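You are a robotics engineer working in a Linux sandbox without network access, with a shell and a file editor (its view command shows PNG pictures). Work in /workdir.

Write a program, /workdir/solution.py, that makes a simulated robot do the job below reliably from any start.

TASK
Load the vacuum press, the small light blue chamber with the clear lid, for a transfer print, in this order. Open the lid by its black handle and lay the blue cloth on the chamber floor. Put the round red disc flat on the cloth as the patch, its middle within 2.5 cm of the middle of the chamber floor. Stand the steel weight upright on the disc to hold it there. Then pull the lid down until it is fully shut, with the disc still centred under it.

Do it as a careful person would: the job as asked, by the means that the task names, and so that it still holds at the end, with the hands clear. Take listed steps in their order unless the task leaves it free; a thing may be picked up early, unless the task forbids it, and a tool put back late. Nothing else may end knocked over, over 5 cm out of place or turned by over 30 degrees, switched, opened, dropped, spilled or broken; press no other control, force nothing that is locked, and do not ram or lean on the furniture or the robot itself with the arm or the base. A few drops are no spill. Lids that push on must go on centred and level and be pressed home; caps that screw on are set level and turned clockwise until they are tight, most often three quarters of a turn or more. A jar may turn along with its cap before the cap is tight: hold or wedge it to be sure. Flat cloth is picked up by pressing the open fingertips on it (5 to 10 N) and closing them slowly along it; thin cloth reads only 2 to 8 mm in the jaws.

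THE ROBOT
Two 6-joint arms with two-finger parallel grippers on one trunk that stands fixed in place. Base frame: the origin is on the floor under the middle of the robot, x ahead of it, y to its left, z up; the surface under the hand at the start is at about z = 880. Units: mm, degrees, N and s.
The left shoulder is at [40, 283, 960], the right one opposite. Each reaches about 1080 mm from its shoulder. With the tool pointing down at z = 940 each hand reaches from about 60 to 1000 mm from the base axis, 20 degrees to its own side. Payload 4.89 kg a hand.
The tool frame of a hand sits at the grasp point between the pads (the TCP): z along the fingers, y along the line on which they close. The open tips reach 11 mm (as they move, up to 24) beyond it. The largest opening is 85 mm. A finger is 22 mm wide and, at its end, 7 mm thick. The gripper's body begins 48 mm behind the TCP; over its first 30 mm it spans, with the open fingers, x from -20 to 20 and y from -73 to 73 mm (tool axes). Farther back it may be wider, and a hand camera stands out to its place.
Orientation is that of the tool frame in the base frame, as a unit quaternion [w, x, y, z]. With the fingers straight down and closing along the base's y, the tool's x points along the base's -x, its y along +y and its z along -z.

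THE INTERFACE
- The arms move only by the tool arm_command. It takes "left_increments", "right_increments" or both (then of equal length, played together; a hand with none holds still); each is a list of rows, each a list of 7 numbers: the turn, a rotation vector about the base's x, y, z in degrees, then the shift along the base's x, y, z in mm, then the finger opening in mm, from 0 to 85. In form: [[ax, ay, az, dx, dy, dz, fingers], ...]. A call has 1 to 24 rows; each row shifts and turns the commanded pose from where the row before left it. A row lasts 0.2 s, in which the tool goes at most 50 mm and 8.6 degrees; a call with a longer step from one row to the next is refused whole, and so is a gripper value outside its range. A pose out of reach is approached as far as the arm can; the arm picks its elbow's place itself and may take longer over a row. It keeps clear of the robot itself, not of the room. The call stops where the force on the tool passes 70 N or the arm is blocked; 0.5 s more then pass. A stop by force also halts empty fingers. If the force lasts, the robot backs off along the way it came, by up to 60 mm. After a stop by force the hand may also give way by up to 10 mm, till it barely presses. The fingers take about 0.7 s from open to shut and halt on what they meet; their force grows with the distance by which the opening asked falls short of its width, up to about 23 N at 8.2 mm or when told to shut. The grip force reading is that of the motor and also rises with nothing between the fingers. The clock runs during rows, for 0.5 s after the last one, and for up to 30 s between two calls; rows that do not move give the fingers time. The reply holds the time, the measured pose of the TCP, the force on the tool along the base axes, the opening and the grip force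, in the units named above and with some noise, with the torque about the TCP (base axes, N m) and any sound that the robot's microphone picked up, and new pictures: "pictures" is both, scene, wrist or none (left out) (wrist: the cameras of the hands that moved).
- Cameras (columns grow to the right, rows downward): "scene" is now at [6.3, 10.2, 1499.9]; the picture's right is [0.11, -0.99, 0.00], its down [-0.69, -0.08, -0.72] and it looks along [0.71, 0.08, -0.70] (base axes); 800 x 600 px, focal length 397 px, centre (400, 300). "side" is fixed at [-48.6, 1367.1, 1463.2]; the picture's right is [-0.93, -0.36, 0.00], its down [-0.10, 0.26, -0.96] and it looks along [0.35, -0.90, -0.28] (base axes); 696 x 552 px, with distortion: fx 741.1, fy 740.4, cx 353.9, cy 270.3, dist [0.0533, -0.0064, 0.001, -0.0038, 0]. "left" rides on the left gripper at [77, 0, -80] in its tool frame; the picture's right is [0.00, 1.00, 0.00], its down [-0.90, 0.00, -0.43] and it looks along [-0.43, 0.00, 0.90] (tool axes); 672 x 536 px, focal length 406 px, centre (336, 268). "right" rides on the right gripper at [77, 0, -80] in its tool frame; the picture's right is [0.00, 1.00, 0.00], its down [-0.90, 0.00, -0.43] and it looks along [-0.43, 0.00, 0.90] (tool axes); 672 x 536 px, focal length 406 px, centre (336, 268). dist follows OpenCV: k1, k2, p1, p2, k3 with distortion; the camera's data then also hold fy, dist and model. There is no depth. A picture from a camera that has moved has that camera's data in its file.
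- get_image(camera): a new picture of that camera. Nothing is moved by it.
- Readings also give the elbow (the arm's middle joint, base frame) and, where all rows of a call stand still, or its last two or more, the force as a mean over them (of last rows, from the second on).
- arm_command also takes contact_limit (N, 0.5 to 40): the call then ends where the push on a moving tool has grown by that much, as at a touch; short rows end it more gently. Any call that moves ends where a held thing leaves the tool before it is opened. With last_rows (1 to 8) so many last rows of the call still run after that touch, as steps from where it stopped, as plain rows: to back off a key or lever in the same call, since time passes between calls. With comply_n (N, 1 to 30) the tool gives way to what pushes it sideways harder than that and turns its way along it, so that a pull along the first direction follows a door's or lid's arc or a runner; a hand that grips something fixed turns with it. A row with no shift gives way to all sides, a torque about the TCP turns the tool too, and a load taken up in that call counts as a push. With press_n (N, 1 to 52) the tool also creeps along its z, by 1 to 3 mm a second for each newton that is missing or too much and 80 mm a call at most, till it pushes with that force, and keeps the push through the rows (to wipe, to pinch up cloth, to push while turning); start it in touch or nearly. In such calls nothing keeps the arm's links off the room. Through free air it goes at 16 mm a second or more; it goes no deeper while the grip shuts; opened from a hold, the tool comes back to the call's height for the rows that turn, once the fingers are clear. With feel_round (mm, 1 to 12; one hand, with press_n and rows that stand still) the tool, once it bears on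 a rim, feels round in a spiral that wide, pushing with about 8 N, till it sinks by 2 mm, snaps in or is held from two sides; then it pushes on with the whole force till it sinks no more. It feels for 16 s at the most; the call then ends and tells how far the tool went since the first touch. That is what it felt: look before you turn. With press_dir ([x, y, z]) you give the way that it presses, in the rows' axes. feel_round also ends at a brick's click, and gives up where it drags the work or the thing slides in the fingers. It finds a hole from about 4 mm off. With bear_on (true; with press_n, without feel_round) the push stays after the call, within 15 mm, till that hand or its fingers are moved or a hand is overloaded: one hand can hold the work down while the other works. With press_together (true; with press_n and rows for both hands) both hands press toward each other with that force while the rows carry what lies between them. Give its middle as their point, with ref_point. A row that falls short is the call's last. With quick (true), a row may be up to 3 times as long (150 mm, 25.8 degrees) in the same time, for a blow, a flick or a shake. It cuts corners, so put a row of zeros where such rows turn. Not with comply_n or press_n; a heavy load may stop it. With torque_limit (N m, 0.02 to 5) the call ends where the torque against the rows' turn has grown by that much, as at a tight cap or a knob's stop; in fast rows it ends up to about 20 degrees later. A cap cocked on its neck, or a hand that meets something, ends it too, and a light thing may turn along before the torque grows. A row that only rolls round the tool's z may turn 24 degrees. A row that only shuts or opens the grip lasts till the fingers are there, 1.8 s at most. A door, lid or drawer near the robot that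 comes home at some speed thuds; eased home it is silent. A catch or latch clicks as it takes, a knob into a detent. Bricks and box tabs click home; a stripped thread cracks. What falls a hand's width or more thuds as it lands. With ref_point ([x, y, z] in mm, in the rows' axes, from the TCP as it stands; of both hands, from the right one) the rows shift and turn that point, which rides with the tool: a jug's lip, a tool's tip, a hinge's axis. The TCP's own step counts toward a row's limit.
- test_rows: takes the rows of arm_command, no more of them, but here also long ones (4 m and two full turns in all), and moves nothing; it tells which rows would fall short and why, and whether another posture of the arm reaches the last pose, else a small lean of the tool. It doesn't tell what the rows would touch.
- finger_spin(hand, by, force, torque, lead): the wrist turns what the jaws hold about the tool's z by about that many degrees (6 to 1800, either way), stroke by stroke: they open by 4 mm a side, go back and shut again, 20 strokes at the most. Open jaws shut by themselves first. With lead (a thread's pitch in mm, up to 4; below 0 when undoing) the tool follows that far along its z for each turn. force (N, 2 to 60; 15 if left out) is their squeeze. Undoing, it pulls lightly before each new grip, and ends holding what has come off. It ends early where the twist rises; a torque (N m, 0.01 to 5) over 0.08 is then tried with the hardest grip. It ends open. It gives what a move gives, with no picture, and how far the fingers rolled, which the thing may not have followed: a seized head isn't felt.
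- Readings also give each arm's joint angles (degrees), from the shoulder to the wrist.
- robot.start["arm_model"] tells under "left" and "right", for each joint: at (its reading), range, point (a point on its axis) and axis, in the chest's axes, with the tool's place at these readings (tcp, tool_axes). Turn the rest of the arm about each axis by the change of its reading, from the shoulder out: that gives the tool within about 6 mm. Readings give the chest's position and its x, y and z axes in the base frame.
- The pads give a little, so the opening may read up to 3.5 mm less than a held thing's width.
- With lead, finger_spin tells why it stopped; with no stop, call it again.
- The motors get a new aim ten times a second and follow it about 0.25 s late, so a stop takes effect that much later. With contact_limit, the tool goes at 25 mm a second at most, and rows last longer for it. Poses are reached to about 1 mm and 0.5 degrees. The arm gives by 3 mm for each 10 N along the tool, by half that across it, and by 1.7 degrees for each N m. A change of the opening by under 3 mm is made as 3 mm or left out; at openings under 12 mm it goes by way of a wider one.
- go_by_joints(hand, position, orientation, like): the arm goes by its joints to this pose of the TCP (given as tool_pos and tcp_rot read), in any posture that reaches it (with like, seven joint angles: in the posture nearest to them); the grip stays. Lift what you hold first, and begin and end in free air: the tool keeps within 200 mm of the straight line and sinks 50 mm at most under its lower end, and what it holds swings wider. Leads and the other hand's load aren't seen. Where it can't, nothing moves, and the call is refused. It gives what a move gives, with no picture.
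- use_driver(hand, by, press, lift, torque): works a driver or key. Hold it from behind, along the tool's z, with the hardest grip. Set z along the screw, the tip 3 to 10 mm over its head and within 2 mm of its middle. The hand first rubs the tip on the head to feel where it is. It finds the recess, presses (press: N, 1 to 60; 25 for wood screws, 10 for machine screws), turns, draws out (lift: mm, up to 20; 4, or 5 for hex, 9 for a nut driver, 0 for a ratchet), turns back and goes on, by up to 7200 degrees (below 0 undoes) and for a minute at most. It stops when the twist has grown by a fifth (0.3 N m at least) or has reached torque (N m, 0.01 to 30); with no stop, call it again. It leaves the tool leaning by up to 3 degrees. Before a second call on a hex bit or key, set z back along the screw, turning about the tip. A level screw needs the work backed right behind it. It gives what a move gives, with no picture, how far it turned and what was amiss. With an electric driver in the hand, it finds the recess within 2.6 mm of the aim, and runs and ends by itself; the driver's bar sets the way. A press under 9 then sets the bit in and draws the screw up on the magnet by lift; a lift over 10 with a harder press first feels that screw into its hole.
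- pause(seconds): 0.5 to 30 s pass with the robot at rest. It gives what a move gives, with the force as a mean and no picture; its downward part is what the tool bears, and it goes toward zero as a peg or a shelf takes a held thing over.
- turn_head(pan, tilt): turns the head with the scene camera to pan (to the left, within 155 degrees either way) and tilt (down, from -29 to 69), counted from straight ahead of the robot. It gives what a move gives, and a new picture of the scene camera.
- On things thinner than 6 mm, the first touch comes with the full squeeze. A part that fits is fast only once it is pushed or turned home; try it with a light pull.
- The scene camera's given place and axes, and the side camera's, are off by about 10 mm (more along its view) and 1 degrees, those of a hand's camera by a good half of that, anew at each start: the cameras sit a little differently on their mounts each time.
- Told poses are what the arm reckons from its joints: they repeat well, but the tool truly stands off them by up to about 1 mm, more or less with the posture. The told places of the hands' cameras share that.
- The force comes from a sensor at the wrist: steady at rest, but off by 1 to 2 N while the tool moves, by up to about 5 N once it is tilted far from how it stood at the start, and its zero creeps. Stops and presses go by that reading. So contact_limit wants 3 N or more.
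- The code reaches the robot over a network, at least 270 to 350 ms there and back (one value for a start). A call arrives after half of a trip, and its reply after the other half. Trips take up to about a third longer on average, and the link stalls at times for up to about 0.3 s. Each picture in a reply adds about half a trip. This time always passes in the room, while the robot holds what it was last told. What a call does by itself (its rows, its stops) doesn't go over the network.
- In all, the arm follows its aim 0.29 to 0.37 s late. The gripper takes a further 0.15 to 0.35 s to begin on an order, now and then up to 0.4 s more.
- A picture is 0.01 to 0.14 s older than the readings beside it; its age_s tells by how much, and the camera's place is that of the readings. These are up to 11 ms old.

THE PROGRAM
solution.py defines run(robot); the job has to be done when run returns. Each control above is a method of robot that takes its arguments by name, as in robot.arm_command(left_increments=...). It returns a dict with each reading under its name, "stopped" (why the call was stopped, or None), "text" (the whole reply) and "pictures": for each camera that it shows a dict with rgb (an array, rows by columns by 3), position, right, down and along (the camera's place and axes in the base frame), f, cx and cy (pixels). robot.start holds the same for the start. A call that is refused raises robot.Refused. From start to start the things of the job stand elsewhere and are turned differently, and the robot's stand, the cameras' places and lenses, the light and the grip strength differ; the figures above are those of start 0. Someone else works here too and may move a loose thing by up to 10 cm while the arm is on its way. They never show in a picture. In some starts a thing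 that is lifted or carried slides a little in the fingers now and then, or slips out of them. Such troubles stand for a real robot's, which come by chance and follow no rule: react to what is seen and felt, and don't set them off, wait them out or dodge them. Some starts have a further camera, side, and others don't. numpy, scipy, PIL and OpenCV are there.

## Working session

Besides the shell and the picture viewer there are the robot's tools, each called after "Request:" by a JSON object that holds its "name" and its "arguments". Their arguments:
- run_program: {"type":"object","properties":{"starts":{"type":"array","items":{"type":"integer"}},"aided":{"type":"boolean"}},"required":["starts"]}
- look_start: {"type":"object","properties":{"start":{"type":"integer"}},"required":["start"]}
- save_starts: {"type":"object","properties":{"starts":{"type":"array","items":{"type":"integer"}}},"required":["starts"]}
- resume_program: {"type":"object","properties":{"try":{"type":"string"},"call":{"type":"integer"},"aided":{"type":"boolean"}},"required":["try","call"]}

Start 0 reads:
t: 0.0
left_tool_pos: [412.9, 233.5, 1290.1]
left_tcp_rot: [0.0, 0.0, 1.0, 0.0]
left_contact_force: [0.0, 0.0, 0.0]
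left_torque: [0.0, 0.0, 0.0]
left_width: 85.2
left_finger_force: 0.0
left_joint angles: [8.2, -11.4, 0.0, 78.0, 66.7, 90.0, 8.3]
left_elbow: [-24.0, 425.0, 1377.0]
right_tool_pos: [360.4, -144.2, 1339.8]
right_tcp_rot: [0.0, 0.0, 1.0, 0.002]
right_contact_force: [0.0, 0.0, 0.0]
right_torque: [0.0, 0.0, 0.0]
right_width: 85.2
right_finger_force: 0.1
right_joint angles: [23.3, -7.1, 0.0, 66.4, 59.4, 89.8, 23.3]
right_elbow: [8.7, -433.9, 1382.0]
chest position: [0.0, 0.0, 960.2]
chest axes: [[1.0, 0.0, 0.0], [0.0, 1.0, 0.0], [0.0, 0.0, 1.0]]
head pan, tilt: [6.3, 44.1]
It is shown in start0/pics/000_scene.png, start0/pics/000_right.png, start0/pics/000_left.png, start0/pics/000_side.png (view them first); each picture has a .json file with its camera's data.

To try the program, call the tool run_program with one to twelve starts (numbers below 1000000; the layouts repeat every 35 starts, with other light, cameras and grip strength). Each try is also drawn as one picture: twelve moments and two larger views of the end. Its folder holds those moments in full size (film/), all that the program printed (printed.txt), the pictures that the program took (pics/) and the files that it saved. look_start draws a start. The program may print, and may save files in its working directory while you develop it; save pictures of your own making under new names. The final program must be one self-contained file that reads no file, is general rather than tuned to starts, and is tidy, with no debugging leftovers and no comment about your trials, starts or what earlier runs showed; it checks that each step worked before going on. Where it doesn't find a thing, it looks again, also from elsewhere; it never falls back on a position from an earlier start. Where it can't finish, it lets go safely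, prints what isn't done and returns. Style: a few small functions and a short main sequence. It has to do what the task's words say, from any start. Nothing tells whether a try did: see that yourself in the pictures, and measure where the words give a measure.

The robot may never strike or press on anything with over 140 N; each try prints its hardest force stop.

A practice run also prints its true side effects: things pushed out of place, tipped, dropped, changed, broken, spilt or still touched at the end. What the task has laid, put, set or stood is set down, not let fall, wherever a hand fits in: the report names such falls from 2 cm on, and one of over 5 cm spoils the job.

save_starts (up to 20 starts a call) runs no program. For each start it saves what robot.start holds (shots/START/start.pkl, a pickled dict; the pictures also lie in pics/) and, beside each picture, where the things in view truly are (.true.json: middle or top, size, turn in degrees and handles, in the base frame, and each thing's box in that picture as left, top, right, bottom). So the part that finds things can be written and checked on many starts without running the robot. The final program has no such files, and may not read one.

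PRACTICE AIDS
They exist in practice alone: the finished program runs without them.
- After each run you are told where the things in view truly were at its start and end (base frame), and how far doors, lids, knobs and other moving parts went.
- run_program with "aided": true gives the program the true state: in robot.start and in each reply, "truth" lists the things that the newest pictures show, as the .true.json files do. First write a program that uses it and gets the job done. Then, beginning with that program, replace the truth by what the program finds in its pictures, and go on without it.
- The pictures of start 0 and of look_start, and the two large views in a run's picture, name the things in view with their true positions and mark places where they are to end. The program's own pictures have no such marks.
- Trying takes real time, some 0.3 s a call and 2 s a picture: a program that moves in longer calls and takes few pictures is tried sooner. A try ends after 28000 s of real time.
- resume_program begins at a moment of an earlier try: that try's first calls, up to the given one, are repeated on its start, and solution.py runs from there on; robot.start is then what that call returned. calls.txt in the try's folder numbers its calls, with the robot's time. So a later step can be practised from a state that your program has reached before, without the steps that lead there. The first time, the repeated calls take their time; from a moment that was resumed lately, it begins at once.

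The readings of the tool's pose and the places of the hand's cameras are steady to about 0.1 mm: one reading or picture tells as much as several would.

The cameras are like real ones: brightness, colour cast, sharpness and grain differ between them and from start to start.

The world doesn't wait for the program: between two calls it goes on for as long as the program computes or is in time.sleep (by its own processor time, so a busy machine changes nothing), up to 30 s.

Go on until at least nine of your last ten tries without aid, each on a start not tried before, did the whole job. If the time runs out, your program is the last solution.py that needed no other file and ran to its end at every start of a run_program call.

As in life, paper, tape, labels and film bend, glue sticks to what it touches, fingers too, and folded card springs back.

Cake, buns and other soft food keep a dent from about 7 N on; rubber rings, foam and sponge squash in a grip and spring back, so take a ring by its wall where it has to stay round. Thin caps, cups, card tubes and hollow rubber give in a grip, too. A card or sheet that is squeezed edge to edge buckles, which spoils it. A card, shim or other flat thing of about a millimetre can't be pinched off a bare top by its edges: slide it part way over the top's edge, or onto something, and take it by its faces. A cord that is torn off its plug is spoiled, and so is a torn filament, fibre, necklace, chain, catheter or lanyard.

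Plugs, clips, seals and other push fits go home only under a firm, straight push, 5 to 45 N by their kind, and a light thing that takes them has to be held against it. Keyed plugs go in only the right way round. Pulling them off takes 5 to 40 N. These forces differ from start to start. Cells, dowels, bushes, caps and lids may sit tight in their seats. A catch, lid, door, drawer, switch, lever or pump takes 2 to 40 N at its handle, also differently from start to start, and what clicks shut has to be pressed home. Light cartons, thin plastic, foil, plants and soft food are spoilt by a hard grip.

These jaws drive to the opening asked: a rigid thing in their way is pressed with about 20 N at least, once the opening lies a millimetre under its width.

```bash
cd /workdir; ls -laR . | head -50; cat start0/pics/*.json; nproc; python3 -c "import cv2, scipy, numpy; print(cv2.__version__, scipy.__version__, numpy.__version__)"
```

```text
.:
total 16
drwxr-xr-x  4 agent agent 4096 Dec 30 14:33 .
drwxr-xr-x 22 root  root  4096 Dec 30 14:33 ..
drwxr-xr-x  2 agent agent 4096 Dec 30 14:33 pics
drwxr-xr-x  3 agent agent 4096 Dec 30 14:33 start0

./pics:
total 8
drwxr-xr-x 2 agent agent 4096 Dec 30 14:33 .
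drwxr-xr-x 4 agent agent 4096 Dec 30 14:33 ..

./start0:
total 12
drwxr-xr-x 3 agent agent 4096 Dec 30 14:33 .
drwxr-xr-x 4 agent agent 4096 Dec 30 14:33 ..
drwxr-xr-x 2 agent agent 4096 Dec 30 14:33 pics

./start0/pics:
total 2268
drwxr-xr-x 2 agent agent   4096 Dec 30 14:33 .
drwxr-xr-x 3 agent agent   4096 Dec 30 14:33 ..
-rw-r--r-- 1 agent agent    195 Jan  1  1970 000_left.json
-rw-r--r-- 1 agent agent 454368 Jan  1  1970 000_left.png
-rw-r--r-- 1 agent agent    195 Jan  1  1970 000_right.json
-rw-r--r-- 1 agent agent 455166 Jan  1  1970 000_right.png
-rw-r--r-- 1 agent agent    190 Jan  1  1970 000_scene.json
-rw-r--r-- 1 agent agent 750674 Jan  1  1970 000_scene.png
-rw-r--r-- 1 agent agent    274 Jan  1  1970 000_side.json
-rw-r--r-- 1 agent agent 629978 Jan  1  1970 000_side.png
{"position": [336.7, 233.7, 1370.4], "right": [-0.0002, 1.0, -0.0005], "down": [0.9021, 0.0004, 0.4316], "along": [0.4316, -0.0004, -0.9021], "f": 405.6, "cx": 336.0, "cy": 268.0, "age_s": 0.097}{"position": [283.3, -144.2, 1419.8], "right": [-0.0004, 1.0, 0.0025], "down": [0.9025, -0.0007, 0.4308], "along": [0.4308, 0.0024, -0.9025], "f": 405.6, "cx": 336.0, "cy": 268.0, "age_s": 0.118}{"position": [6.3, 10.2, 1499.9], "right": [0.109, -0.994, 0.0], "down": [-0.6917, -0.0758, -0.7182], "along": [0.714, 0.0783, -0.6958], "f": 396.7, "cx": 400.0, "cy": 300.0, "age_s": 0.126}{"position": [-48.6, 1367.1, 1463.2], "right": [-0.9321, -0.3623, 0.0], "down": [-0.1007, 0.259, -0.9606], "along": [0.348, -0.8954, -0.2779], "f": 741.1, "cx": 353.9, "cy": 270.3, "fy": 740.4, "dist": [0.0533, -0.0064, 0.001, -0.0038, 0], "model": "radial", "age_s": 0.121}2
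4.12.0 1.16.1 2.3.5
```

View /workdir/start0/pics/000_scene.png

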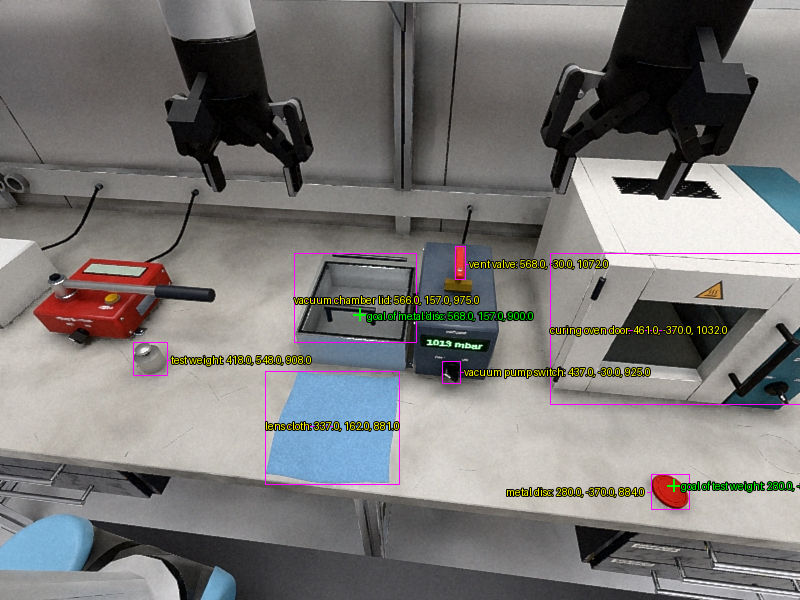

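View /workdir/start0/pics/000_right.png

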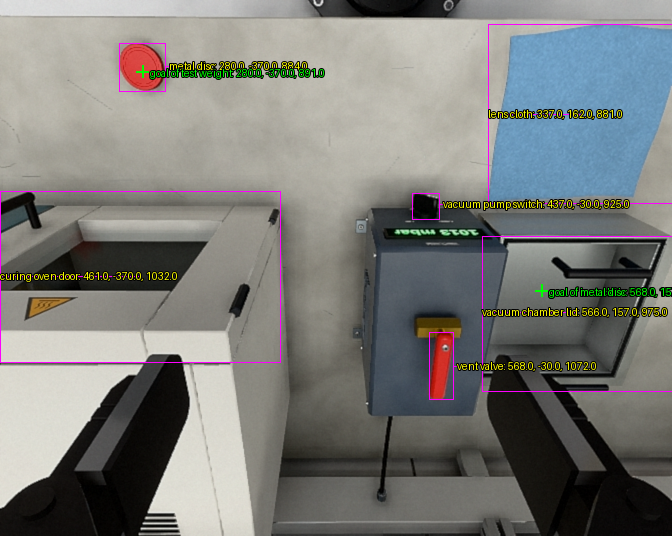

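View /workdir/start0/pics/000_left.png

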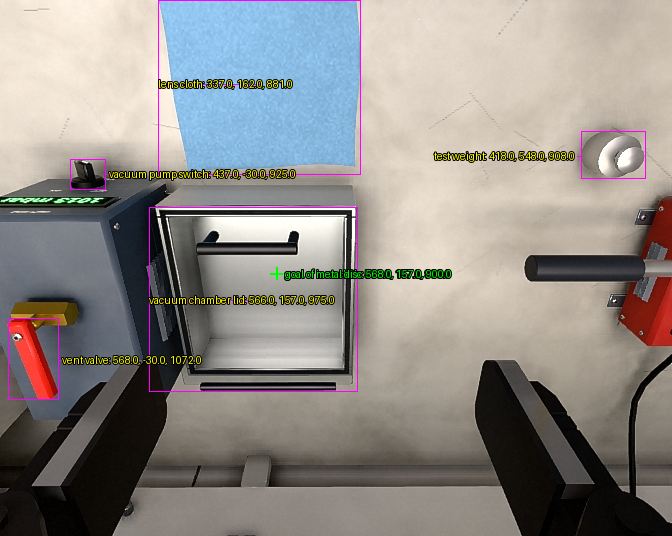

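View /workdir/start0/pics/000_side.png

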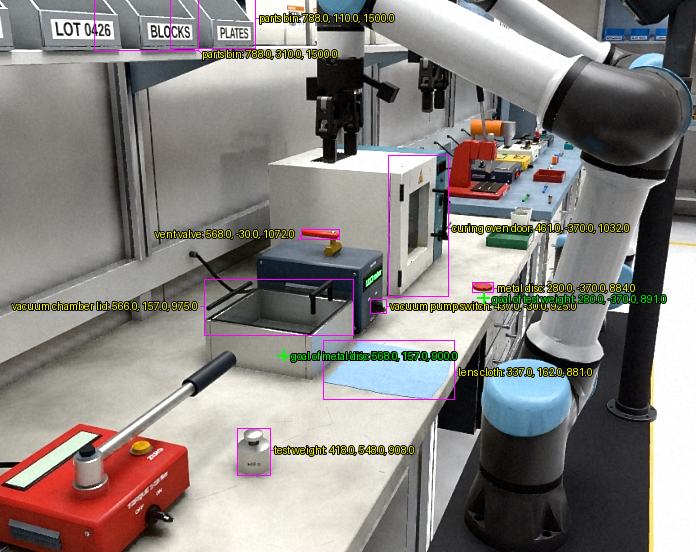

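Request:
{"name": "save_starts", "arguments": {"starts": [0,1,2,3,4,5,6,7,8,9,10,11,12,13,14,15,16,17,18,19]}}

```text
shots/0: start.pkl, pics/000_scene.true.json, pics/000_right.true.json, pics/000_left.true.json, pics/000_side.true.json
shots/1: start.pkl, pics/000_scene.true.json, pics/000_right.true.json, pics/000_left.true.json, pics/000_side.true.json
shots/2: start.pkl, pics/000_scene.true.json, pics/000_right.true.json, pics/000_left.true.json, pics/000_side.true.json
shots/3: start.pkl, pics/000_scene.true.json, pics/000_right.true.json, pics/000_left.true.json, pics/000_side.true.json
shots/4: start.pkl, pics/000_scene.true.json, pics/000_right.true.json, pics/000_left.true.json, pics/000_side.true.json
shots/5: start.pkl, pics/000_scene.true.json, pics/000_right.true.json, pics/000_left.true.json, pics/000_side.true.json
shots/6: start.pkl, pics/000_scene.true.json, pics/000_right.true.json, pics/000_left.true.json, pics/000_side.true.json
shots/7: start.pkl, pics/000_scene.true.json, pics/000_right.true.json, pics/000_left.true.json, pics/000_side.true.json
shots/8: start.pkl, pics/000_scene.true.json, pics/000_right.true.json, pics/000_left.true.json, pics/000_side.true.json
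shots/9: start.pkl, pics/000_scene.true.json, pics/000_right.true.json, pics/000_left.true.json, pics/000_side.true.json
shots/10: start.pkl, pics/000_scene.true.json, pics/000_right.true.json, pics/000_left.true.json, pics/000_side.true.json
shots/11: start.pkl, pics/000_scene.true.json, pics/000_right.true.json, pics/000_left.true.json, pics/000_side.true.json
shots/12: start.pkl, pics/000_scene.true.json, pics/000_right.true.json, pics/000_left.true.json, pics/000_side.true.json
shots/13: start.pkl, pics/000_scene.true.json, pics/000_right.true.json, pics/000_left.true.json, pics/000_side.true.json
shots/14: start.pkl, pics/000_scene.true.json, pics/000_right.true.json, pics/000_left.true.json, pics/000_side.true.json
shots/15: start.pkl, pics/000_scene.true.json, pics/000_right.true.json, pics/000_left.true.json, pics/000_side.true.json
shots/16: start.pkl, pics/000_scene.true.json, pics/000_right.true.json, pics/000_left.true.json, pics/000_side.true.json
shots/17: start.pkl, pics/000_scene.true.json, pics/000_right.true.json, pics/000_left.true.json, pics/000_side.true.json
shots/18: start.pkl, pics/000_scene.true.json, pics/000_right.true.json, pics/000_left.true.json, pics/000_side.true.json
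shots/19: start.pkl, pics/000_scene.true.json, pics/000_right.true.json, pics/000_left.true.json, pics/000_side.true.json
```

Request:
{"name": "save_starts", "arguments": {"starts": [20,21,22,23,24,25,26,27,28,29,30,31,32,33,34]}}

```text
shots/20: start.pkl, pics/000_scene.true.json, pics/000_right.true.json, pics/000_left.true.json, pics/000_side.true.json
shots/21: start.pkl, pics/000_scene.true.json, pics/000_right.true.json, pics/000_left.true.json, pics/000_side.true.json
shots/22: start.pkl, pics/000_scene.true.json, pics/000_right.true.json, pics/000_left.true.json, pics/000_side.true.json
shots/23: start.pkl, pics/000_scene.true.json, pics/000_right.true.json, pics/000_left.true.json, pics/000_side.true.json
shots/24: start.pkl, pics/000_scene.true.json, pics/000_right.true.json, pics/000_left.true.json, pics/000_side.true.json
shots/25: start.pkl, pics/000_scene.true.json, pics/000_right.true.json, pics/000_left.true.json, pics/000_side.true.json
shots/26: start.pkl, pics/000_scene.true.json, pics/000_right.true.json, pics/000_left.true.json, pics/000_side.true.json
shots/27: start.pkl, pics/000_scene.true.json, pics/000_right.true.json, pics/000_left.true.json, pics/000_side.true.json
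shots/28: start.pkl, pics/000_scene.true.json, pics/000_right.true.json, pics/000_left.true.json, pics/000_side.true.json
shots/29: start.pkl, pics/000_scene.true.json, pics/000_right.true.json, pics/000_left.true.json, pics/000_side.true.json
shots/30: start.pkl, pics/000_scene.true.json, pics/000_right.true.json, pics/000_left.true.json, pics/000_side.true.json
shots/31: start.pkl, pics/000_scene.true.json, pics/000_right.true.json, pics/000_left.true.json, pics/000_side.true.json
shots/32: start.pkl, pics/000_scene.true.json, pics/000_right.true.json, pics/000_left.true.json, pics/000_side.true.json
shots/33: start.pkl, pics/000_scene.true.json, pics/000_right.true.json, pics/000_left.true.json, pics/000_side.true.json
shots/34: start.pkl, pics/000_scene.true.json, pics/000_right.true.json, pics/000_left.true.json, pics/000_side.true.json
```

```bash
cd /workdir; ls shots/0 shots/0/pics; cat shots/0/pics/000_scene.true.json; echo; cat shots/0/pics/000_left.true.json; python3 -c "
import pickle
s=pickle.load(open('shots/0/start.pkl','rb'))
for k,v in s.items():
    if k=='pictures':
        for c,p in v.items(): print(c,{a:(b if a!='rgb' else b.shape) for a,b in p.items()})
    else: print(k,repr(v))
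"
```

```text
shots/0:
pics
start.pkl

shots/0/pics:
000_left.json
000_left.png
000_left.true.json
000_right.json
000_right.png
000_right.true.json
000_scene.json
000_scene.png
000_scene.true.json
000_side.json
000_side.png
000_side.true.json
{"time_s": 0.0, "things": [{"name": "vacuum chamber lid", "centre": [566.0, 157.0, 975.0], "handles": [[483.0, 157.0, 1018.0]], "moves": "turns", "axis": [0.0, 1.0, 0.0], "pivot": [681.0, 140.0, 982.0], "now": -0.0, "shut_open": [0.0, 100.0], "box": [294, 253, 416, 342]}, {"name": "lens cloth", "centre": [337.0, 162.0, 881.0], "corners": [[237.0, 255.0, 881.0], [246.0, 59.0, 882.0], [444.0, 65.0, 884.0], [436.0, 263.0, 881.0]], "top_z": 884.0, "own_corners": [[444.0, 65.0, 884.0], [436.0, 263.0, 881.0], [237.0, 255.0, 881.0], [246.0, 59.0, 882.0]], "lies_open": 1.0, "box": [265, 371, 399, 484]}, {"name": "vacuum chamber floor", "top": [568.0, 157.0, 900.0], "size": [160.0, 170.0], "yaw": -90.0}, {"name": "metal disc", "centre": [280.0, -370.0, 884.0], "size": [50.0, 50.0, 8.0], "yaw": -128.0, "tilt": 0, "foot_top_z": [880.0, 888.0], "box": [651, 474, 689, 509]}, {"name": "test weight", "centre": [418.0, 548.0, 908.0], "size": [45.0, 45.0, 56.0], "yaw": -151.0, "tilt": 0, "foot_top_z": [880.0, 936.0], "box": [133, 342, 167, 375]}, {"name": "vent valve", "centre": [568.0, -30.0, 1072.0], "handles": [[588.0, -30.0, 1072.0]], "moves": "turns", "axis": [0.0, 0.0, -1.0], "pivot": [538.0, -30.0, 1042.0], "now": 0.0, "shut_open": [0.0, 90.0], "box": [455, 246, 465, 279]}, {"name": "curing oven door", "centre": [461.0, -370.0, 1032.0], "handles": [[412.0, -488.0, 1032.0]], "moves": "turns", "axis": [0.0, 0.0, -1.0], "pivot": [448.0, -220.0, 885.0], "now": 0.0, "shut_open": [0.0, 115.0], "box": [550, 253, 800, 404]}, {"name": "vacuum pump switch",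 "centre": [437.0, -30.0, 925.0], "handles": [[430.0, -30.0, 925.0]], "moves": "turns", "axis": [1.0, 0.0, 0.0], "pivot": [448.0, -30.0, 925.0], "now": 0.0, "shut_open": [0.0, 90.0], "box": [442, 361, 460, 383]}, {"name": "parts bin", "centre": [788.0, 310.0, 1500.0], "size": [150.0, 230.0, 100.0], "yaw": -90.0, "tilt": 0, "foot_top_z": [1450.0, 1550.0]}, {"name": "parts bin", "centre": [788.0, 110.0, 1500.0], "size": [150.0, 230.0, 100.0], "yaw": -90.0, "tilt": 0, "foot_top_z": [1450.0, 1550.0]}]}
{"time_s": 0.0, "things": [{"name": "vacuum chamber lid", "centre": [566.0, 157.0, 975.0], "handles": [[483.0, 157.0, 1018.0]], "moves": "turns", "axis": [0.0, 1.0, 0.0], "pivot": [681.0, 140.0, 982.0], "now": -0.0, "shut_open": [0.0, 100.0], "box": [149, 207, 357, 391]}, {"name": "lens cloth", "centre": [337.0, 162.0, 881.0], "corners": [[237.0, 255.0, 881.0], [246.0, 59.0, 882.0], [444.0, 65.0, 884.0], [436.0, 263.0, 881.0]], "top_z": 884.0, "own_corners": [[444.0, 65.0, 884.0], [436.0, 263.0, 881.0], [237.0, 255.0, 881.0], [246.0, 59.0, 882.0]], "lies_open": 1.0, "box": [158, 0, 360, 174]}, {"name": "vacuum chamber floor", "top": [568.0, 157.0, 900.0], "size": [160.0, 170.0], "yaw": -90.0}, {"name": "metal disc", "centre": [280.0, -370.0, 884.0], "size": [50.0, 50.0, 8.0], "yaw": -128.0, "tilt": 0, "foot_top_z": [880.0, 888.0]}, {"name": "test weight", "centre": [418.0, 548.0, 908.0], "size": [45.0, 45.0, 56.0], "yaw": -151.0, "tilt": 0, "foot_top_z": [880.0, 936.0], "box": [581, 131, 645, 178]}, {"name": "vent valve", "centre": [568.0, -30.0, 1072.0], "handles": [[588.0, -30.0, 1072.0]], "moves": "turns", "axis": [0.0, 0.0, -1.0], "pivot": [538.0, -30.0, 1042.0], "now": 0.0, "shut_open": [0.0, 90.0], "box": [8, 318, 58, 399]}, {"name": "curing oven door", "centre": [461.0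, -370.0, 1032.0], "handles": [[412.0, -488.0, 1032.0]], "moves": "turns", "axis": [0.0, 0.0, -1.0], "pivot": [448.0, -220.0, 885.0], "now": 0.0, "shut_open": [0.0, 115.0]}, {"name": "vacuum pump switch", "centre": [437.0, -30.0, 925.0], "handles": [[430.0, -30.0, 925.0]], "moves": "turns", "axis": [1.0, 0.0, 0.0], "pivot": [448.0, -30.0, 925.0], "now": 0.0, "shut_open": [0.0, 90.0], "box": [70, 159, 105, 189]}, {"name": "parts bin", "centre": [788.0, 310.0, 1500.0], "size": [150.0, 230.0, 100.0], "yaw": -90.0, "tilt": 0, "foot_top_z": [1450.0, 1550.0]}, {"name": "parts bin", "centre": [788.0, 110.0, 1500.0], "size": [150.0, 230.0, 100.0], "yaw": -90.0, "tilt": 0, "foot_top_z": [1450.0, 1550.0]}]}stopped None
text 't: 0.0\nleft_tool_pos: [412.9, 233.5, 1290.1]\nleft_tcp_rot: [0.0, 0.0, 1.0, 0.0]\nleft_contact_force: [0.0, 0.0, 0.0]\nleft_torque: [0.0, 0.0, 0.0]\nleft_width: 85.2\nleft_finger_force: 0.0\nleft_joint angles: [8.2, -11.4, 0.0, 78.0, 66.7, 90.0, 8.3]\nleft_elbow: [-24.0, 425.0, 1377.0]\nright_tool_pos: [360.4, -144.2, 1339.8]\nright_tcp_rot: [0.0, 0.0, 1.0, 0.002]\nright_contact_force: [0.0, 0.0, 0.0]\nright_torque: [0.0, 0.0, 0.0]\nright_width: 85.2\nright_finger_force: 0.1\nright_joint angles: [23.3, -7.1, 0.0, 66.4, 59.4, 89.8, 23.3]\nright_elbow: [8.7, -433.9, 1382.0]\nchest position: [0.0, 0.0, 960.2]\nchest axes: [[1.0, 0.0, 0.0], [0.0, 1.0, 0.0], [0.0, 0.0, 1.0]]\nhead pan, tilt: [6.3, 44.1]'
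t 0.0
left_tool_pos [412.9, 233.5, 1290.1]
left_tcp_rot [0.0, 0.0, 1.0, 0.0]
left_contact_force [0.0, 0.0, 0.0]
left_torque [0.0, 0.0, 0.0]
left_width 85.2
left_finger_force 0.0
left_joint angles [8.2, -11.4, 0.0, 78.0, 66.7, 90.0, 8.3]
left_elbow [-24.0, 425.0, 1377.0]
right_tool_pos [360.4, -144.2, 1339.8]
right_tcp_rot [0.0, 0.0, 1.0, 0.002]
right_contact_force [0.0, 0.0, 0.0]
right_torque [0.0, 0.0, 0.0]
right_width 85.2
right_finger_force 0.1
right_joint angles [23.3, -7.1, 0.0, 66.4, 59.4, 89.8, 23.3]
right_elbow [8.7, -433.9, 1382.0]
chest position [0.0, 0.0, 960.2]
chest axes [[1.0, 0.0, 0.0], [0.0, 1.0, 0.0], [0.0, 0.0, 1.0]]
head pan, tilt [6.3, 44.1]
scene {'position': array([   6.3,   10.2, 1499.9]), 'right': array([ 0.109, -0.994,  0.   ]), 'down': array([-0.6917, -0.0758, -0.7182]), 'along': array([ 0.714 ,  0.0783, -0.6958]), 'f': 396.7, 'cx': 400.0, 'cy': 300.0, 'age_s': 0.126, 'rgb': (600, 800, 3)}
right {'position': array([ 283.3, -144.2, 1419.8]), 'right': array([-4.0e-04,  1.0e+00,  2.5e-03]), 'down': array([ 9.025e-01, -7.000e-04,  4.308e-01]), 'along': array([ 0.4308,  0.0024, -0.9025]), 'f': 405.6, 'cx': 336.0, 'cy': 268.0, 'age_s': 0.118, 'rgb': (536, 672, 3)}
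left {'position': array([ 336.7,  233.7, 1370.4]), 'right': array([-2.e-04,  1.e+00, -5.e-04]), 'down': array([9.021e-01, 4.000e-04, 4.316e-01]), 'along': array([ 4.316e-01, -4.000e-04, -9.021e-01]), 'f': 405.6, 'cx': 336.0, 'cy': 268.0, 'age_s': 0.097, 'rgb': (536, 672, 3)}
side {'position': array([ -48.6, 1367.1, 1463.2]), 'right': array([-0.9321, -0.3623,  0.    ]), 'down': array([-0.1007,  0.259 , -0.9606]), 'along': array([ 0.348 , -0.8954, -0.2779]), 'f': 741.1, 'cx': 353.9, 'cy': 270.3, 'fy': 740.4, 'dist': array([ 0.0533, -0.0064,  0.001 , -0.0038,  0.    ]), 'model': 'radial', 'age_s': 0.121, 'rgb': (552, 696, 3)}
arm_model {'left': {'at': [8.24, -11.37, 0.0, 78.02, 66.66, 90.01, 8.25], 'range': [[-170.0, 170.0], [-95.0, 112.0], [0.0, 0.0], [2.0, 164.0], [-66.0, 273.0], [-170.0, 170.0], [-175.0, 175.0]], 'point': [[60.0, 420.0, 0.0], [40.2, 283.4, 0.0], [40.2, 283.4, 0.0], [-23.9, 425.1, 416.7], [332.2, 373.5, 572.1], [314.0, 247.8, 572.1], [413.0, 233.5, 472.1]], 'axis': [[0.0, 0.0, -1.0], [0.1432, 0.9897, 0.0], [0.0, 0.0, 0.0], [0.1432, 0.9897, 0.0], [-0.1432, -0.9897, 0.0], [0.9897, -0.1432, 0.0003], [-0.0003, -0.0001, 1.0]], 'slides': [False, False, False, False, False, False, False], 'tcp': [413.1, 233.5, 330.1], 'tool_axes': [[-1.0, -0.0003, -0.0003], [-0.0003, 1.0, 0.0001], [0.0003, 0.0001, -1.0]]}, 'right': {'at': [23.28, -7.09, 0.0, 66.42, 59.36, 89.82, 23.28], 'range': [[-170.0, 170.0], [-95.0, 112.0], [0.0, 0.0], [2.0, 164.0], [-66.0, 273.0], [-170.0, 170.0], [-175.0, 175.0]], 'point': [[60.0, -420.0, 0.0], [5.5, -293.2, 0.0], [5.5, -293.2, 0.0], [9.1, -434.3, 421.8], [318.8, -301.0, 621.7], [268.6, -184.4, 621.7], [360.4, -144.6, 521.8]], 'axis': [[0.0, 0.0, 1.0], [-0.3952, 0.9186, 0.0], [0.0, 0.0, 0.0], [-0.3952, 0.9186, 0.0], [0.3952, -0.9186, 0.0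], [-0.9186, -0.3952, -0.0006], [-0.0007, 0.0031, -1.0]], 'slides': [False, False, False, False, False, False, False], 'tcp': [360.3, -144.1, 379.7], 'tool_axes': [[-1.0, 0.0001, 0.0007], [0.0001, 1.0, 0.0031], [-0.0007, 0.0031, -1.0]]}}
```

```bash
cd /workdir; cat > truth.py <<'E'
import json,pickle,glob
def truth(s):
    T={}
    for f in glob.glob(f'shots/{s}/pics/*.true.json'):
        for t in json.load(open(f))['things']: T.setdefault(t['name'],t)
    return T
def start(s): return pickle.load(open(f'shots/{s}/start.pkl','rb'))
if __name__=='__main__':
  for s in range(35):
    T=truth(s);S=start(s)
    l=T['vacuum chamber lid'];f=T['vacuum chamber floor'];c=T['lens cloth']
    import numpy as np
    cc=np.array(c['own_corners']);e=cc[1]-cc[0]
    print(s,'floor',f['top'],f['size'],f['yaw'],'h',np.subtract(l['handles'][0],f['top']),'piv',np.subtract(l['pivot'],f['top']),l['axis'],l['shut_open'],'cloth',c['centre'],round(np.linalg.norm(e)),round(np.linalg.norm(cc[2]-cc[1])),round(np.degrees(np.arctan2(e[1],e[0]))),'disc',T.get('metal disc',{}).get('centre'),T.get('metal disc',{}).get('size'),'w',T.get('test weight',{}).get('centre'),T.get('test weight',{}).get('size'))
  for s in range(35):
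    T=truth(s);S=start(s)
    print(s,S['left_tool_pos'],S['right_tool_pos'],S['head pan, tilt'],S['chest position'],list(S['pictures']),[n for n in T if n not in('vacuum chamber lid','vacuum chamber floor','lens cloth','metal disc','test weight','vent valve','vacuum pump switch','parts bin')])
E
python3 truth.py
```

```text
0 floor [568.0, 157.0, 900.0] [160.0, 170.0] -90.0 h [-85.   0. 118.] piv [113. -17.  82.] [0.0, 1.0, 0.0] [0.0, 100.0] cloth [337.0, 162.0, 881.0] 198 199 92 disc [280.0, -370.0, 884.0] [50.0, 50.0, 8.0] w [418.0, 548.0, 908.0] [45.0, 45.0, 56.0]
1 floor [568.0, 208.0, 900.0] [160.0, 170.0] -90.0 h [-85.   0. 118.] piv [113. -18.  82.] [0.0, 1.0, 0.0] [0.0, 100.0] cloth [337.0, 212.0, 881.0] 197 199 92 disc [355.0, -112.0, 884.0] [50.0, 50.0, 8.0] w [252.0, 655.0, 908.0] [45.0, 45.0, 56.0]
2 floor [568.0, 157.0, 900.0] [160.0, 170.0] -90.0 h [-85.   0. 118.] piv [113. -17.  82.] [0.0, 1.0, 0.0] [0.0, 100.0] cloth [337.0, 162.0, 881.0] 198 199 92 disc [359.0, -164.0, 884.0] [50.0, 50.0, 8.0] w [255.0, 368.0, 908.0] [45.0, 45.0, 56.0]
3 floor [618.0, 207.0, 900.0] [160.0, 170.0] -90.0 h [-85.   0. 118.] piv [113. -17.  82.] [0.0, 1.0, 0.0] [0.0, 100.0] cloth [387.0, 212.0, 881.0] 198 199 92 disc [313.0, -5.0, 884.0] [50.0, 50.0, 8.0] w [516.0, 369.0, 908.0] [45.0, 45.0, 56.0]
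4 floor [668.0, 158.0, 900.0] [160.0, 170.0] -90.0 h [-85.   0. 118.] piv [113. -18.  82.] [0.0, 1.0, 0.0] [0.0, 100.0] cloth [437.0, 162.0, 881.0] 197 199 92 disc [563.0, -135.0, 884.0] [50.0, 50.0, 8.0] w [558.0, 577.0, 908.0] [45.0, 45.0, 56.0]
5 floor [568.0, 157.0, 900.0] [160.0, 170.0] -90.0 h [-85.   0. 118.] piv [113. -17.  82.] [0.0, 1.0, 0.0] [0.0, 100.0] cloth [337.0, 162.0, 881.0] 198 199 92 disc [406.0, -220.0, 884.0] [50.0, 50.0, 8.0] w [362.0, 494.0, 908.0] [45.0, 45.0, 56.0]
6 floor [568.0, 158.0, 900.0] [160.0, 170.0] -90.0 h [-85.   0. 118.] piv [113. -18.  82.] [0.0, 1.0, 0.0] [0.0, 100.0] cloth [337.0, 162.0, 881.0] 197 199 92 disc [378.0, 6.0, 884.0] [50.0, 50.0, 8.0] w [330.0, 458.0, 908.0] [45.0, 45.0, 56.0]
7 floor [618.0, 157.0, 900.0] [160.0, 170.0] -90.0 h [-85.   0. 118.] piv [113. -17.  82.] [0.0, 1.0, 0.0] [0.0, 100.0] cloth [387.0, 162.0, 881.0] 198 199 92 disc [364.0, -71.0, 884.0] [50.0, 50.0, 8.0] w [490.0, 395.0, 908.0] [45.0, 45.0, 56.0]
8 floor [568.0, 158.0, 900.0] [160.0, 170.0] -90.0 h [-85.   0. 118.] piv [113. -18.  82.] [0.0, 1.0, 0.0] [0.0, 100.0] cloth [337.0, 162.0, 881.0] 197 199 92 disc [298.0, -174.0, 884.0] [50.0, 50.0, 8.0] w [255.0, 558.0, 908.0] [45.0, 45.0, 56.0]
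9 floor [568.0, 157.0, 900.0] [160.0, 170.0] -90.0 h [-85.   0. 118.] piv [113. -17.  82.] [0.0, 1.0, 0.0] [0.0, 100.0] cloth [337.0, 162.0, 881.0] 198 199 92 disc [397.0, 7.0, 884.0] [50.0, 50.0, 8.0] w [462.0, 370.0, 908.0] [45.0, 45.0, 56.0]
10 floor [618.0, 157.0, 900.0] [160.0, 170.0] -90.0 h [-85.   0. 118.] piv [113. -17.  82.] [0.0, 1.0, 0.0] [0.0, 100.0] cloth [387.0, 162.0, 881.0] 198 199 92 disc [465.0, -173.0, 884.0] [50.0, 50.0, 8.0] w [384.0, 594.0, 908.0] [45.0, 45.0, 56.0]
11 floor [568.0, 157.0, 900.0] [160.0, 170.0] -90.0 h [-85.   0. 118.] piv [113. -17.  82.] [0.0, 1.0, 0.0] [0.0, 100.0] cloth [337.0, 162.0, 881.0] 198 199 92 disc [393.0, -134.0, 884.0] [50.0, 50.0, 8.0] w [470.0, 571.0, 908.0] [45.0, 45.0, 56.0]
12 floor [568.0, 157.0, 900.0] [160.0, 170.0] -90.0 h [-85.   0. 118.] piv [113. -17.  82.] [0.0, 1.0, 0.0] [0.0, 100.0] cloth [337.0, 162.0, 881.0] 198 199 92 disc [341.0, -118.0, 884.0] [50.0, 50.0, 8.0] w [259.0, 559.0, 908.0] [45.0, 45.0, 56.0]
13 floor [668.0, 157.0, 900.0] [160.0, 170.0] -90.0 h [-85.   0. 118.] piv [113. -17.  82.] [0.0, 1.0, 0.0] [0.0, 100.0] cloth [437.0, 162.0, 881.0] 198 199 92 disc [373.0, -247.0, 884.0] [50.0, 50.0, 8.0] w [445.0, 611.0, 908.0] [45.0, 45.0, 56.0]
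14 floor [568.0, 157.0, 900.0] [160.0, 170.0] -90.0 h [-85.   0. 118.] piv [113. -17.  82.] [0.0, 1.0, 0.0] [0.0, 100.0] cloth [337.0, 162.0, 881.0] 198 199 92 disc [343.0, -204.0, 884.0] [50.0, 50.0, 8.0] w [319.0, 301.0, 908.0] [45.0, 45.0, 56.0]
15 floor [568.0, 108.0, 900.0] [160.0, 170.0] -90.0 h [-85.   0. 118.] piv [113. -18.  82.] [0.0, 1.0, 0.0] [0.0, 100.0] cloth [337.0, 112.0, 881.0] 197 199 92 disc [282.0, -17.0, 884.0] [50.0, 50.0, 8.0] w [375.0, 370.0, 908.0] [45.0, 45.0, 56.0]
16 floor [618.0, 108.0, 900.0] [160.0, 170.0] -90.0 h [-85.   0. 118.] piv [113. -18.  82.] [0.0, 1.0, 0.0] [0.0, 100.0] cloth [387.0, 112.0, 881.0] 197 199 92 disc [322.0, -79.0, 884.0] [50.0, 50.0, 8.0] w [462.0, 331.0, 908.0] [45.0, 45.0, 56.0]
17 floor [568.0, 157.0, 900.0] [160.0, 170.0] -90.0 h [-85.   0. 118.] piv [113. -17.  82.] [0.0, 1.0, 0.0] [0.0, 100.0] cloth [337.0, 162.0, 881.0] 198 199 92 disc [365.0, -205.0, 884.0] [50.0, 50.0, 8.0] w [370.0, 335.0, 908.0] [45.0, 45.0, 56.0]
18 floor [618.0, 108.0, 900.0] [160.0, 170.0] -90.0 h [-85.   0. 118.] piv [113. -18.  82.] [0.0, 1.0, 0.0] [0.0, 100.0] cloth [387.0, 112.0, 881.0] 198 199 92 disc [332.0, -93.0, 884.0] [50.0, 50.0, 8.0] w [341.0, 473.0, 908.0] [45.0, 45.0, 56.0]
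19 floor [568.0, 157.0, 900.0] [160.0, 170.0] -90.0 h [-85.   0. 118.] piv [113. -17.  82.] [0.0, 1.0, 0.0] [0.0, 100.0] cloth [337.0, 162.0, 881.0] 198 199 92 disc [395.0, -122.0, 884.0] [50.0, 50.0, 8.0] w [332.0, 491.0, 908.0] [45.0, 45.0, 56.0]
20 floor [568.0, 108.0, 900.0] [160.0, 170.0] -90.0 h [-85.   0. 118.] piv [113. -18.  82.] [0.0, 1.0, 0.0] [0.0, 100.0] cloth [337.0, 112.0, 881.0] 197 199 92 disc [334.0, -110.0, 884.0] [50.0, 50.0, 8.0] w [411.0, 317.0, 908.0] [45.0, 45.0, 56.0]
21 floor [568.0, 158.0, 900.0] [160.0, 170.0] -90.0 h [-85.   0. 118.] piv [113. -18.  82.] [0.0, 1.0, 0.0] [0.0, 100.0] cloth [337.0, 162.0, 881.0] 197 199 92 disc [301.0, -120.0, 884.0] [50.0, 50.0, 8.0] w [446.0, 450.0, 908.0] [45.0, 45.0, 56.0]
22 floor [568.0, 157.0, 900.0] [160.0, 170.0] -90.0 h [-85.   0. 118.] piv [113. -17.  82.] [0.0, 1.0, 0.0] [0.0, 100.0] cloth [337.0, 162.0, 881.0] 198 199 92 disc [347.0, -37.0, 884.0] [50.0, 50.0, 8.0] w [318.0, 464.0, 908.0] [45.0, 45.0, 56.0]
23 floor [568.0, 157.0, 900.0] [160.0, 170.0] -90.0 h [-85.   0. 118.] piv [113. -17.  82.] [0.0, 1.0, 0.0] [0.0, 100.0] cloth [337.0, 162.0, 881.0] 198 199 92 disc [416.0, -235.0, 884.0] [50.0, 50.0, 8.0] w [293.0, 361.0, 908.0] [45.0, 45.0, 56.0]
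24 floor [618.0, 158.0, 900.0] [160.0, 170.0] -90.0 h [-85.   0. 118.] piv [113. -18.  82.] [0.0, 1.0, 0.0] [0.0, 100.0] cloth [387.0, 162.0, 881.0] 197 199 92 disc [390.0, 7.0, 884.0] [50.0, 50.0, 8.0] w [344.0, 610.0, 908.0] [45.0, 45.0, 56.0]
25 floor [568.0, 208.0, 900.0] [160.0, 170.0] -90.0 h [-85.   0. 118.] piv [113. -18.  82.] [0.0, 1.0, 0.0] [0.0, 100.0] cloth [337.0, 212.0, 881.0] 197 199 92 disc [275.0, 73.0, 884.0] [50.0, 50.0, 8.0] w [360.0, 684.0, 908.0] [45.0, 45.0, 56.0]
26 floor [618.0, 108.0, 900.0] [160.0, 170.0] -90.0 h [-85.   0. 118.] piv [113. -18.  82.] [0.0, 1.0, 0.0] [0.0, 100.0] cloth [387.0, 112.0, 881.0] 197 199 92 disc [339.0, -101.0, 884.0] [50.0, 50.0, 8.0] w [335.0, 355.0, 908.0] [45.0, 45.0, 56.0]
27 floor [568.0, 158.0, 900.0] [160.0, 170.0] -90.0 h [-85.   0. 118.] piv [113. -18.  82.] [0.0, 1.0, 0.0] [0.0, 100.0] cloth [337.0, 162.0, 881.0] 197 199 92 disc [376.0, -259.0, 884.0] [50.0, 50.0, 8.0] w [336.0, 390.0, 908.0] [45.0, 45.0, 56.0]
28 floor [568.0, 158.0, 900.0] [160.0, 170.0] -90.0 h [-85.   0. 118.] piv [113. -18.  82.] [0.0, 1.0, 0.0] [0.0, 100.0] cloth [337.0, 162.0, 881.0] 197 199 92 disc [361.0, -279.0, 884.0] [50.0, 50.0, 8.0] w [437.0, 585.0, 908.0] [45.0, 45.0, 56.0]
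29 floor [568.0, 157.0, 900.0] [160.0, 170.0] -90.0 h [-85.   0. 118.] piv [113. -17.  82.] [0.0, 1.0, 0.0] [0.0, 100.0] cloth [337.0, 162.0, 881.0] 198 199 92 disc [367.0, -277.0, 884.0] [50.0, 50.0, 8.0] w [396.0, 295.0, 908.0] [45.0, 45.0, 56.0]
30 floor [618.0, 108.0, 900.0] [160.0, 170.0] -90.0 h [-85.   0. 118.] piv [113. -18.  82.] [0.0, 1.0, 0.0] [0.0, 100.0] cloth [387.0, 112.0, 881.0] 197 199 92 disc [442.0, -152.0, 884.0] [50.0, 50.0, 8.0] w [411.0, 330.0, 908.0] [45.0, 45.0, 56.0]
31 floor [568.0, 157.0, 900.0] [160.0, 170.0] -90.0 h [-85.   0. 118.] piv [113. -17.  82.] [0.0, 1.0, 0.0] [0.0, 100.0] cloth [337.0, 162.0, 881.0] 198 199 92 disc [286.0, -251.0, 884.0] [50.0, 50.0, 8.0] w [456.0, 569.0, 908.0] [45.0, 45.0, 56.0]
32 floor [618.0, 157.0, 900.0] [160.0, 170.0] -90.0 h [-85.   0. 118.] piv [113. -17.  82.] [0.0, 1.0, 0.0] [0.0, 100.0] cloth [387.0, 162.0, 881.0] 198 199 92 disc [359.0, -161.0, 884.0] [50.0, 50.0, 8.0] w [383.0, 305.0, 908.0] [45.0, 45.0, 56.0]
33 floor [568.0, 157.0, 900.0] [160.0, 170.0] -90.0 h [-85.   0. 118.] piv [113. -17.  82.] [0.0, 1.0, 0.0] [0.0, 100.0] cloth [337.0, 162.0, 881.0] 198 199 92 disc [371.0, -285.0, 884.0] [50.0, 50.0, 8.0] w [403.0, 427.0, 908.0] [45.0, 45.0, 56.0]
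34 floor [568.0, 157.0, 900.0] [160.0, 170.0] -90.0 h [-85.   0. 118.] piv [113. -17.  82.] [0.0, 1.0, 0.0] [0.0, 100.0] cloth [337.0, 162.0, 881.0] 198 199 92 disc [283.0, -84.0, 884.0] [50.0, 50.0, 8.0] w [415.0, 395.0, 908.0] [45.0, 45.0, 56.0]
0 [412.9, 233.5, 1290.1] [360.4, -144.2, 1339.8] [6.3, 44.1] [0.0, 0.0, 960.2] ['scene', 'right', 'left', 'side'] ['curing oven door']
1 [433.9, 355.4, 1290.0] [377.8, -88.5, 1290.0] [27.4, 48.2] [-0.1, 0.1, 960.0] ['scene', 'right', 'left', 'side'] ['curing oven door', 'torque arm']
2 [387.9, 273.1, 1290.3] [378.9, -83.7, 1290.1] [20.2, 44.3] [-0.1, 0.2, 959.9] ['scene', 'right', 'left', 'side'] ['curing oven door']
3 [340.0, 330.6, 1372.9] [379.3, -81.8, 1290.4] [7.7, 43.3] [-0.1, -0.1, 959.9] ['scene', 'right', 'left', 'side'] ['curing oven door']
4 [333.7, 197.4, 1346.9] [365.0, -131.4, 1336.3] [17.2, 43.1] [0.0, -0.1, 960.1] ['scene', 'right', 'left', 'side'] ['curing oven door']
5 [339.0, 188.5, 1356.7] [372.6, -109.4, 1327.8] [15.5, 47.3] [0.0, 0.1, 959.9] ['scene', 'right', 'left', 'side'] ['curing oven door']
6 [420.3, 371.0, 1290.4] [380.9, -73.7, 1312.3] [18.4, 43.4] [-0.0, -0.1, 959.9] ['scene', 'right', 'left', 'side'] ['torque arm', 'curing oven door']
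7 [379.8, 284.9, 1289.8] [379.0, -82.7, 1290.1] [27.0, 47.5] [0.1, -0.1, 960.0] ['scene', 'right', 'left', 'side'] ['curing oven door']
8 [323.0, 215.2, 1345.9] [367.8, -121.3, 1289.2] [19.5, 47.9] [0.0, 0.2, 959.9] ['scene', 'right', 'left', 'side'] ['curing oven door']
9 [407.8, 242.6, 1289.9] [382.0, -69.1, 1289.8] [16.1, 50.2] [0.0, 0.2, 960.1] ['scene', 'right', 'left', 'side'] ['curing oven door']
10 [394.9, 262.6, 1290.1] [371.7, -111.2, 1289.9] [16.5, 44.8] [-0.1, 0.2, 960.0] ['scene', 'right', 'left', 'side'] ['curing oven door']
11 [370.3, 296.7, 1344.5] [378.2, -88.1, 1289.6] [31.7, 50.1] [0.1, 0.2, 960.0] ['scene', 'right', 'left', 'side'] ['curing oven door']
12 [342.1, 183.0, 1350.1] [385.2, -44.9, 1345.2] [30.5, 49.3] [-0.3, 0.1, 959.8] ['scene', 'right', 'left', 'side'] []
13 [342.1, 182.9, 1361.8] [373.9, -104.7, 1290.3] [12.6, 40.1] [-0.1, -0.1, 960.1] ['scene', 'right', 'left', 'side'] ['curing oven door']
14 [411.1, 236.3, 1290.1] [383.5, -282.0, 1290.1] [3.1, 45.1] [0.0, 0.1, 960.0] ['scene', 'right', 'left', 'side'] ['curing oven door', 'oven temperature dial', 'curing oven power switch']
15 [392.2, 268.0, 1290.3] [373.9, -103.9, 1290.1] [9.4, 47.0] [-0.2, 0.3, 959.9] ['scene', 'right', 'left', 'side'] ['curing oven door', 'torque arm']
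16 [341.9, 183.3, 1290.0] [379.5, -84.7, 1340.9] [27.4, 43.8] [-0.2, -0.1, 960.0] ['scene', 'right', 'left', 'side'] []
17 [343.5, 180.2, 1325.9] [376.6, -93.4, 1289.9] [0.4, 44.9] [0.1, 0.0, 960.0] ['scene', 'right', 'left', 'side'] ['curing oven door']
18 [414.2, 231.3, 1290.1] [378.2, -87.5, 1312.5] [25.1, 50.8] [0.1, -0.2, 959.9] ['scene', 'right', 'left', 'side'] []
19 [340.7, 185.3, 1342.5] [384.6, -52.9, 1290.1] [22.4, 47.4] [0.0, -0.0, 960.1] ['scene', 'right', 'left', 'side'] ['curing oven door']
20 [330.3, 204.1, 1323.5] [361.0, -142.2, 1289.7] [1.6, 50.3] [0.1, -0.1, 960.1] ['scene', 'right', 'left', 'side'] ['curing oven door']
21 [397.1, 259.4, 1290.1] [385.3, -50.3, 1333.2] [24.0, 51.4] [-0.2, 0.2, 960.0] ['scene', 'right', 'left', 'side'] ['curing oven door']
22 [409.1, 239.1, 1290.4] [376.9, -92.5, 1290.1] [27.5, 53.3] [-0.1, -0.0, 960.1] ['scene', 'right', 'left', 'side'] ['curing oven door']
23 [408.2, 241.5, 1290.3] [373.7, -104.1, 1290.0] [1.7, 49.1] [0.0, 0.0, 960.0] ['scene', 'right', 'left', 'side'] ['curing oven door']
24 [337.4, 191.7, 1340.8] [385.8, -40.8, 1290.0] [26.8, 47.5] [-0.1, -0.1, 959.9] ['scene', 'right', 'left', 'side'] ['curing oven door']
25 [428.1, 361.7, 1289.7] [386.5, -32.3, 1290.1] [31.0, 50.1] [-0.0, -0.0, 960.1] ['scene', 'right', 'left', 'side'] ['curing oven door', 'torque arm']
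26 [415.6, 228.6, 1290.3] [367.1, -123.5, 1290.3] [10.3, 47.5] [-0.0, 0.0, 960.1] ['scene', 'right', 'left', 'side'] ['curing oven door']
27 [347.8, 172.7, 1323.5] [380.5, -75.7, 1335.6] [1.3, 49.5] [-0.1, 0.1, 959.9] ['scene', 'right', 'left', 'side'] ['curing oven door']
28 [341.8, 184.4, 1289.8] [376.6, -93.7, 1348.5] [9.5, 46.5] [0.1, 0.0, 960.0] ['scene', 'right', 'left', 'side'] ['curing oven door']
29 [384.0, 279.0, 1332.3] [380.7, -76.7, 1337.2] [3.3, 45.8] [-0.0, 0.1, 960.1] ['scene', 'right', 'left', 'side'] ['curing oven door']
30 [357.2, 152.0, 1289.8] [358.1, -148.5, 1289.3] [17.4, 48.5] [0.1, 0.1, 960.0] ['scene', 'right', 'left', 'side'] ['curing oven door']
31 [344.8, 177.5, 1290.3] [376.0, -96.8, 1289.5] [9.3, 47.7] [-0.0, 0.0, 960.1] ['scene', 'right', 'left', 'side'] ['curing oven door']
32 [344.7, 178.2, 1342.7] [370.0, -115.8, 1289.8] [-5.6, 39.2] [-0.0, 0.1, 960.0] ['scene', 'right', 'left', 'side'] ['curing oven door']
33 [337.0, 192.6, 1316.0] [375.1, -100.2, 1315.1] [7.9, 49.8] [-0.1, 0.0, 960.1] ['scene', 'right', 'left', 'side'] ['curing oven door']
34 [317.2, 223.8, 1345.9] [382.6, -65.7, 1290.0] [34.1, 52.5] [0.3, -0.0, 960.0] ['scene', 'right', 'left', 'side'] ['curing oven door']
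```

```bash
cd /workdir; mkdir -p v; python3 -c "
from truth import *
import numpy as np,cv2
for k in range(3):
    ims=[]
    for s in range(k*12,k*12+12):
        if s<35:
            im=start(s)['pictures']['scene']['rgb'][:,:,::-1].copy()
            im=cv2.resize(im,(600,450),interpolation=cv2.INTER_AREA)
            cv2.putText(im,str(s),(5,30),0,1,(0,255,255),2)
        else: im=np.zeros((450,600,3),np.uint8)
        ims.append(im)
    cv2.imwrite(f'v/m{k}.jpg',np.vstack([np.hstack(ims[i*3:i*3+3]) for i in range(4)]))
"
```

```text
(no output)
```

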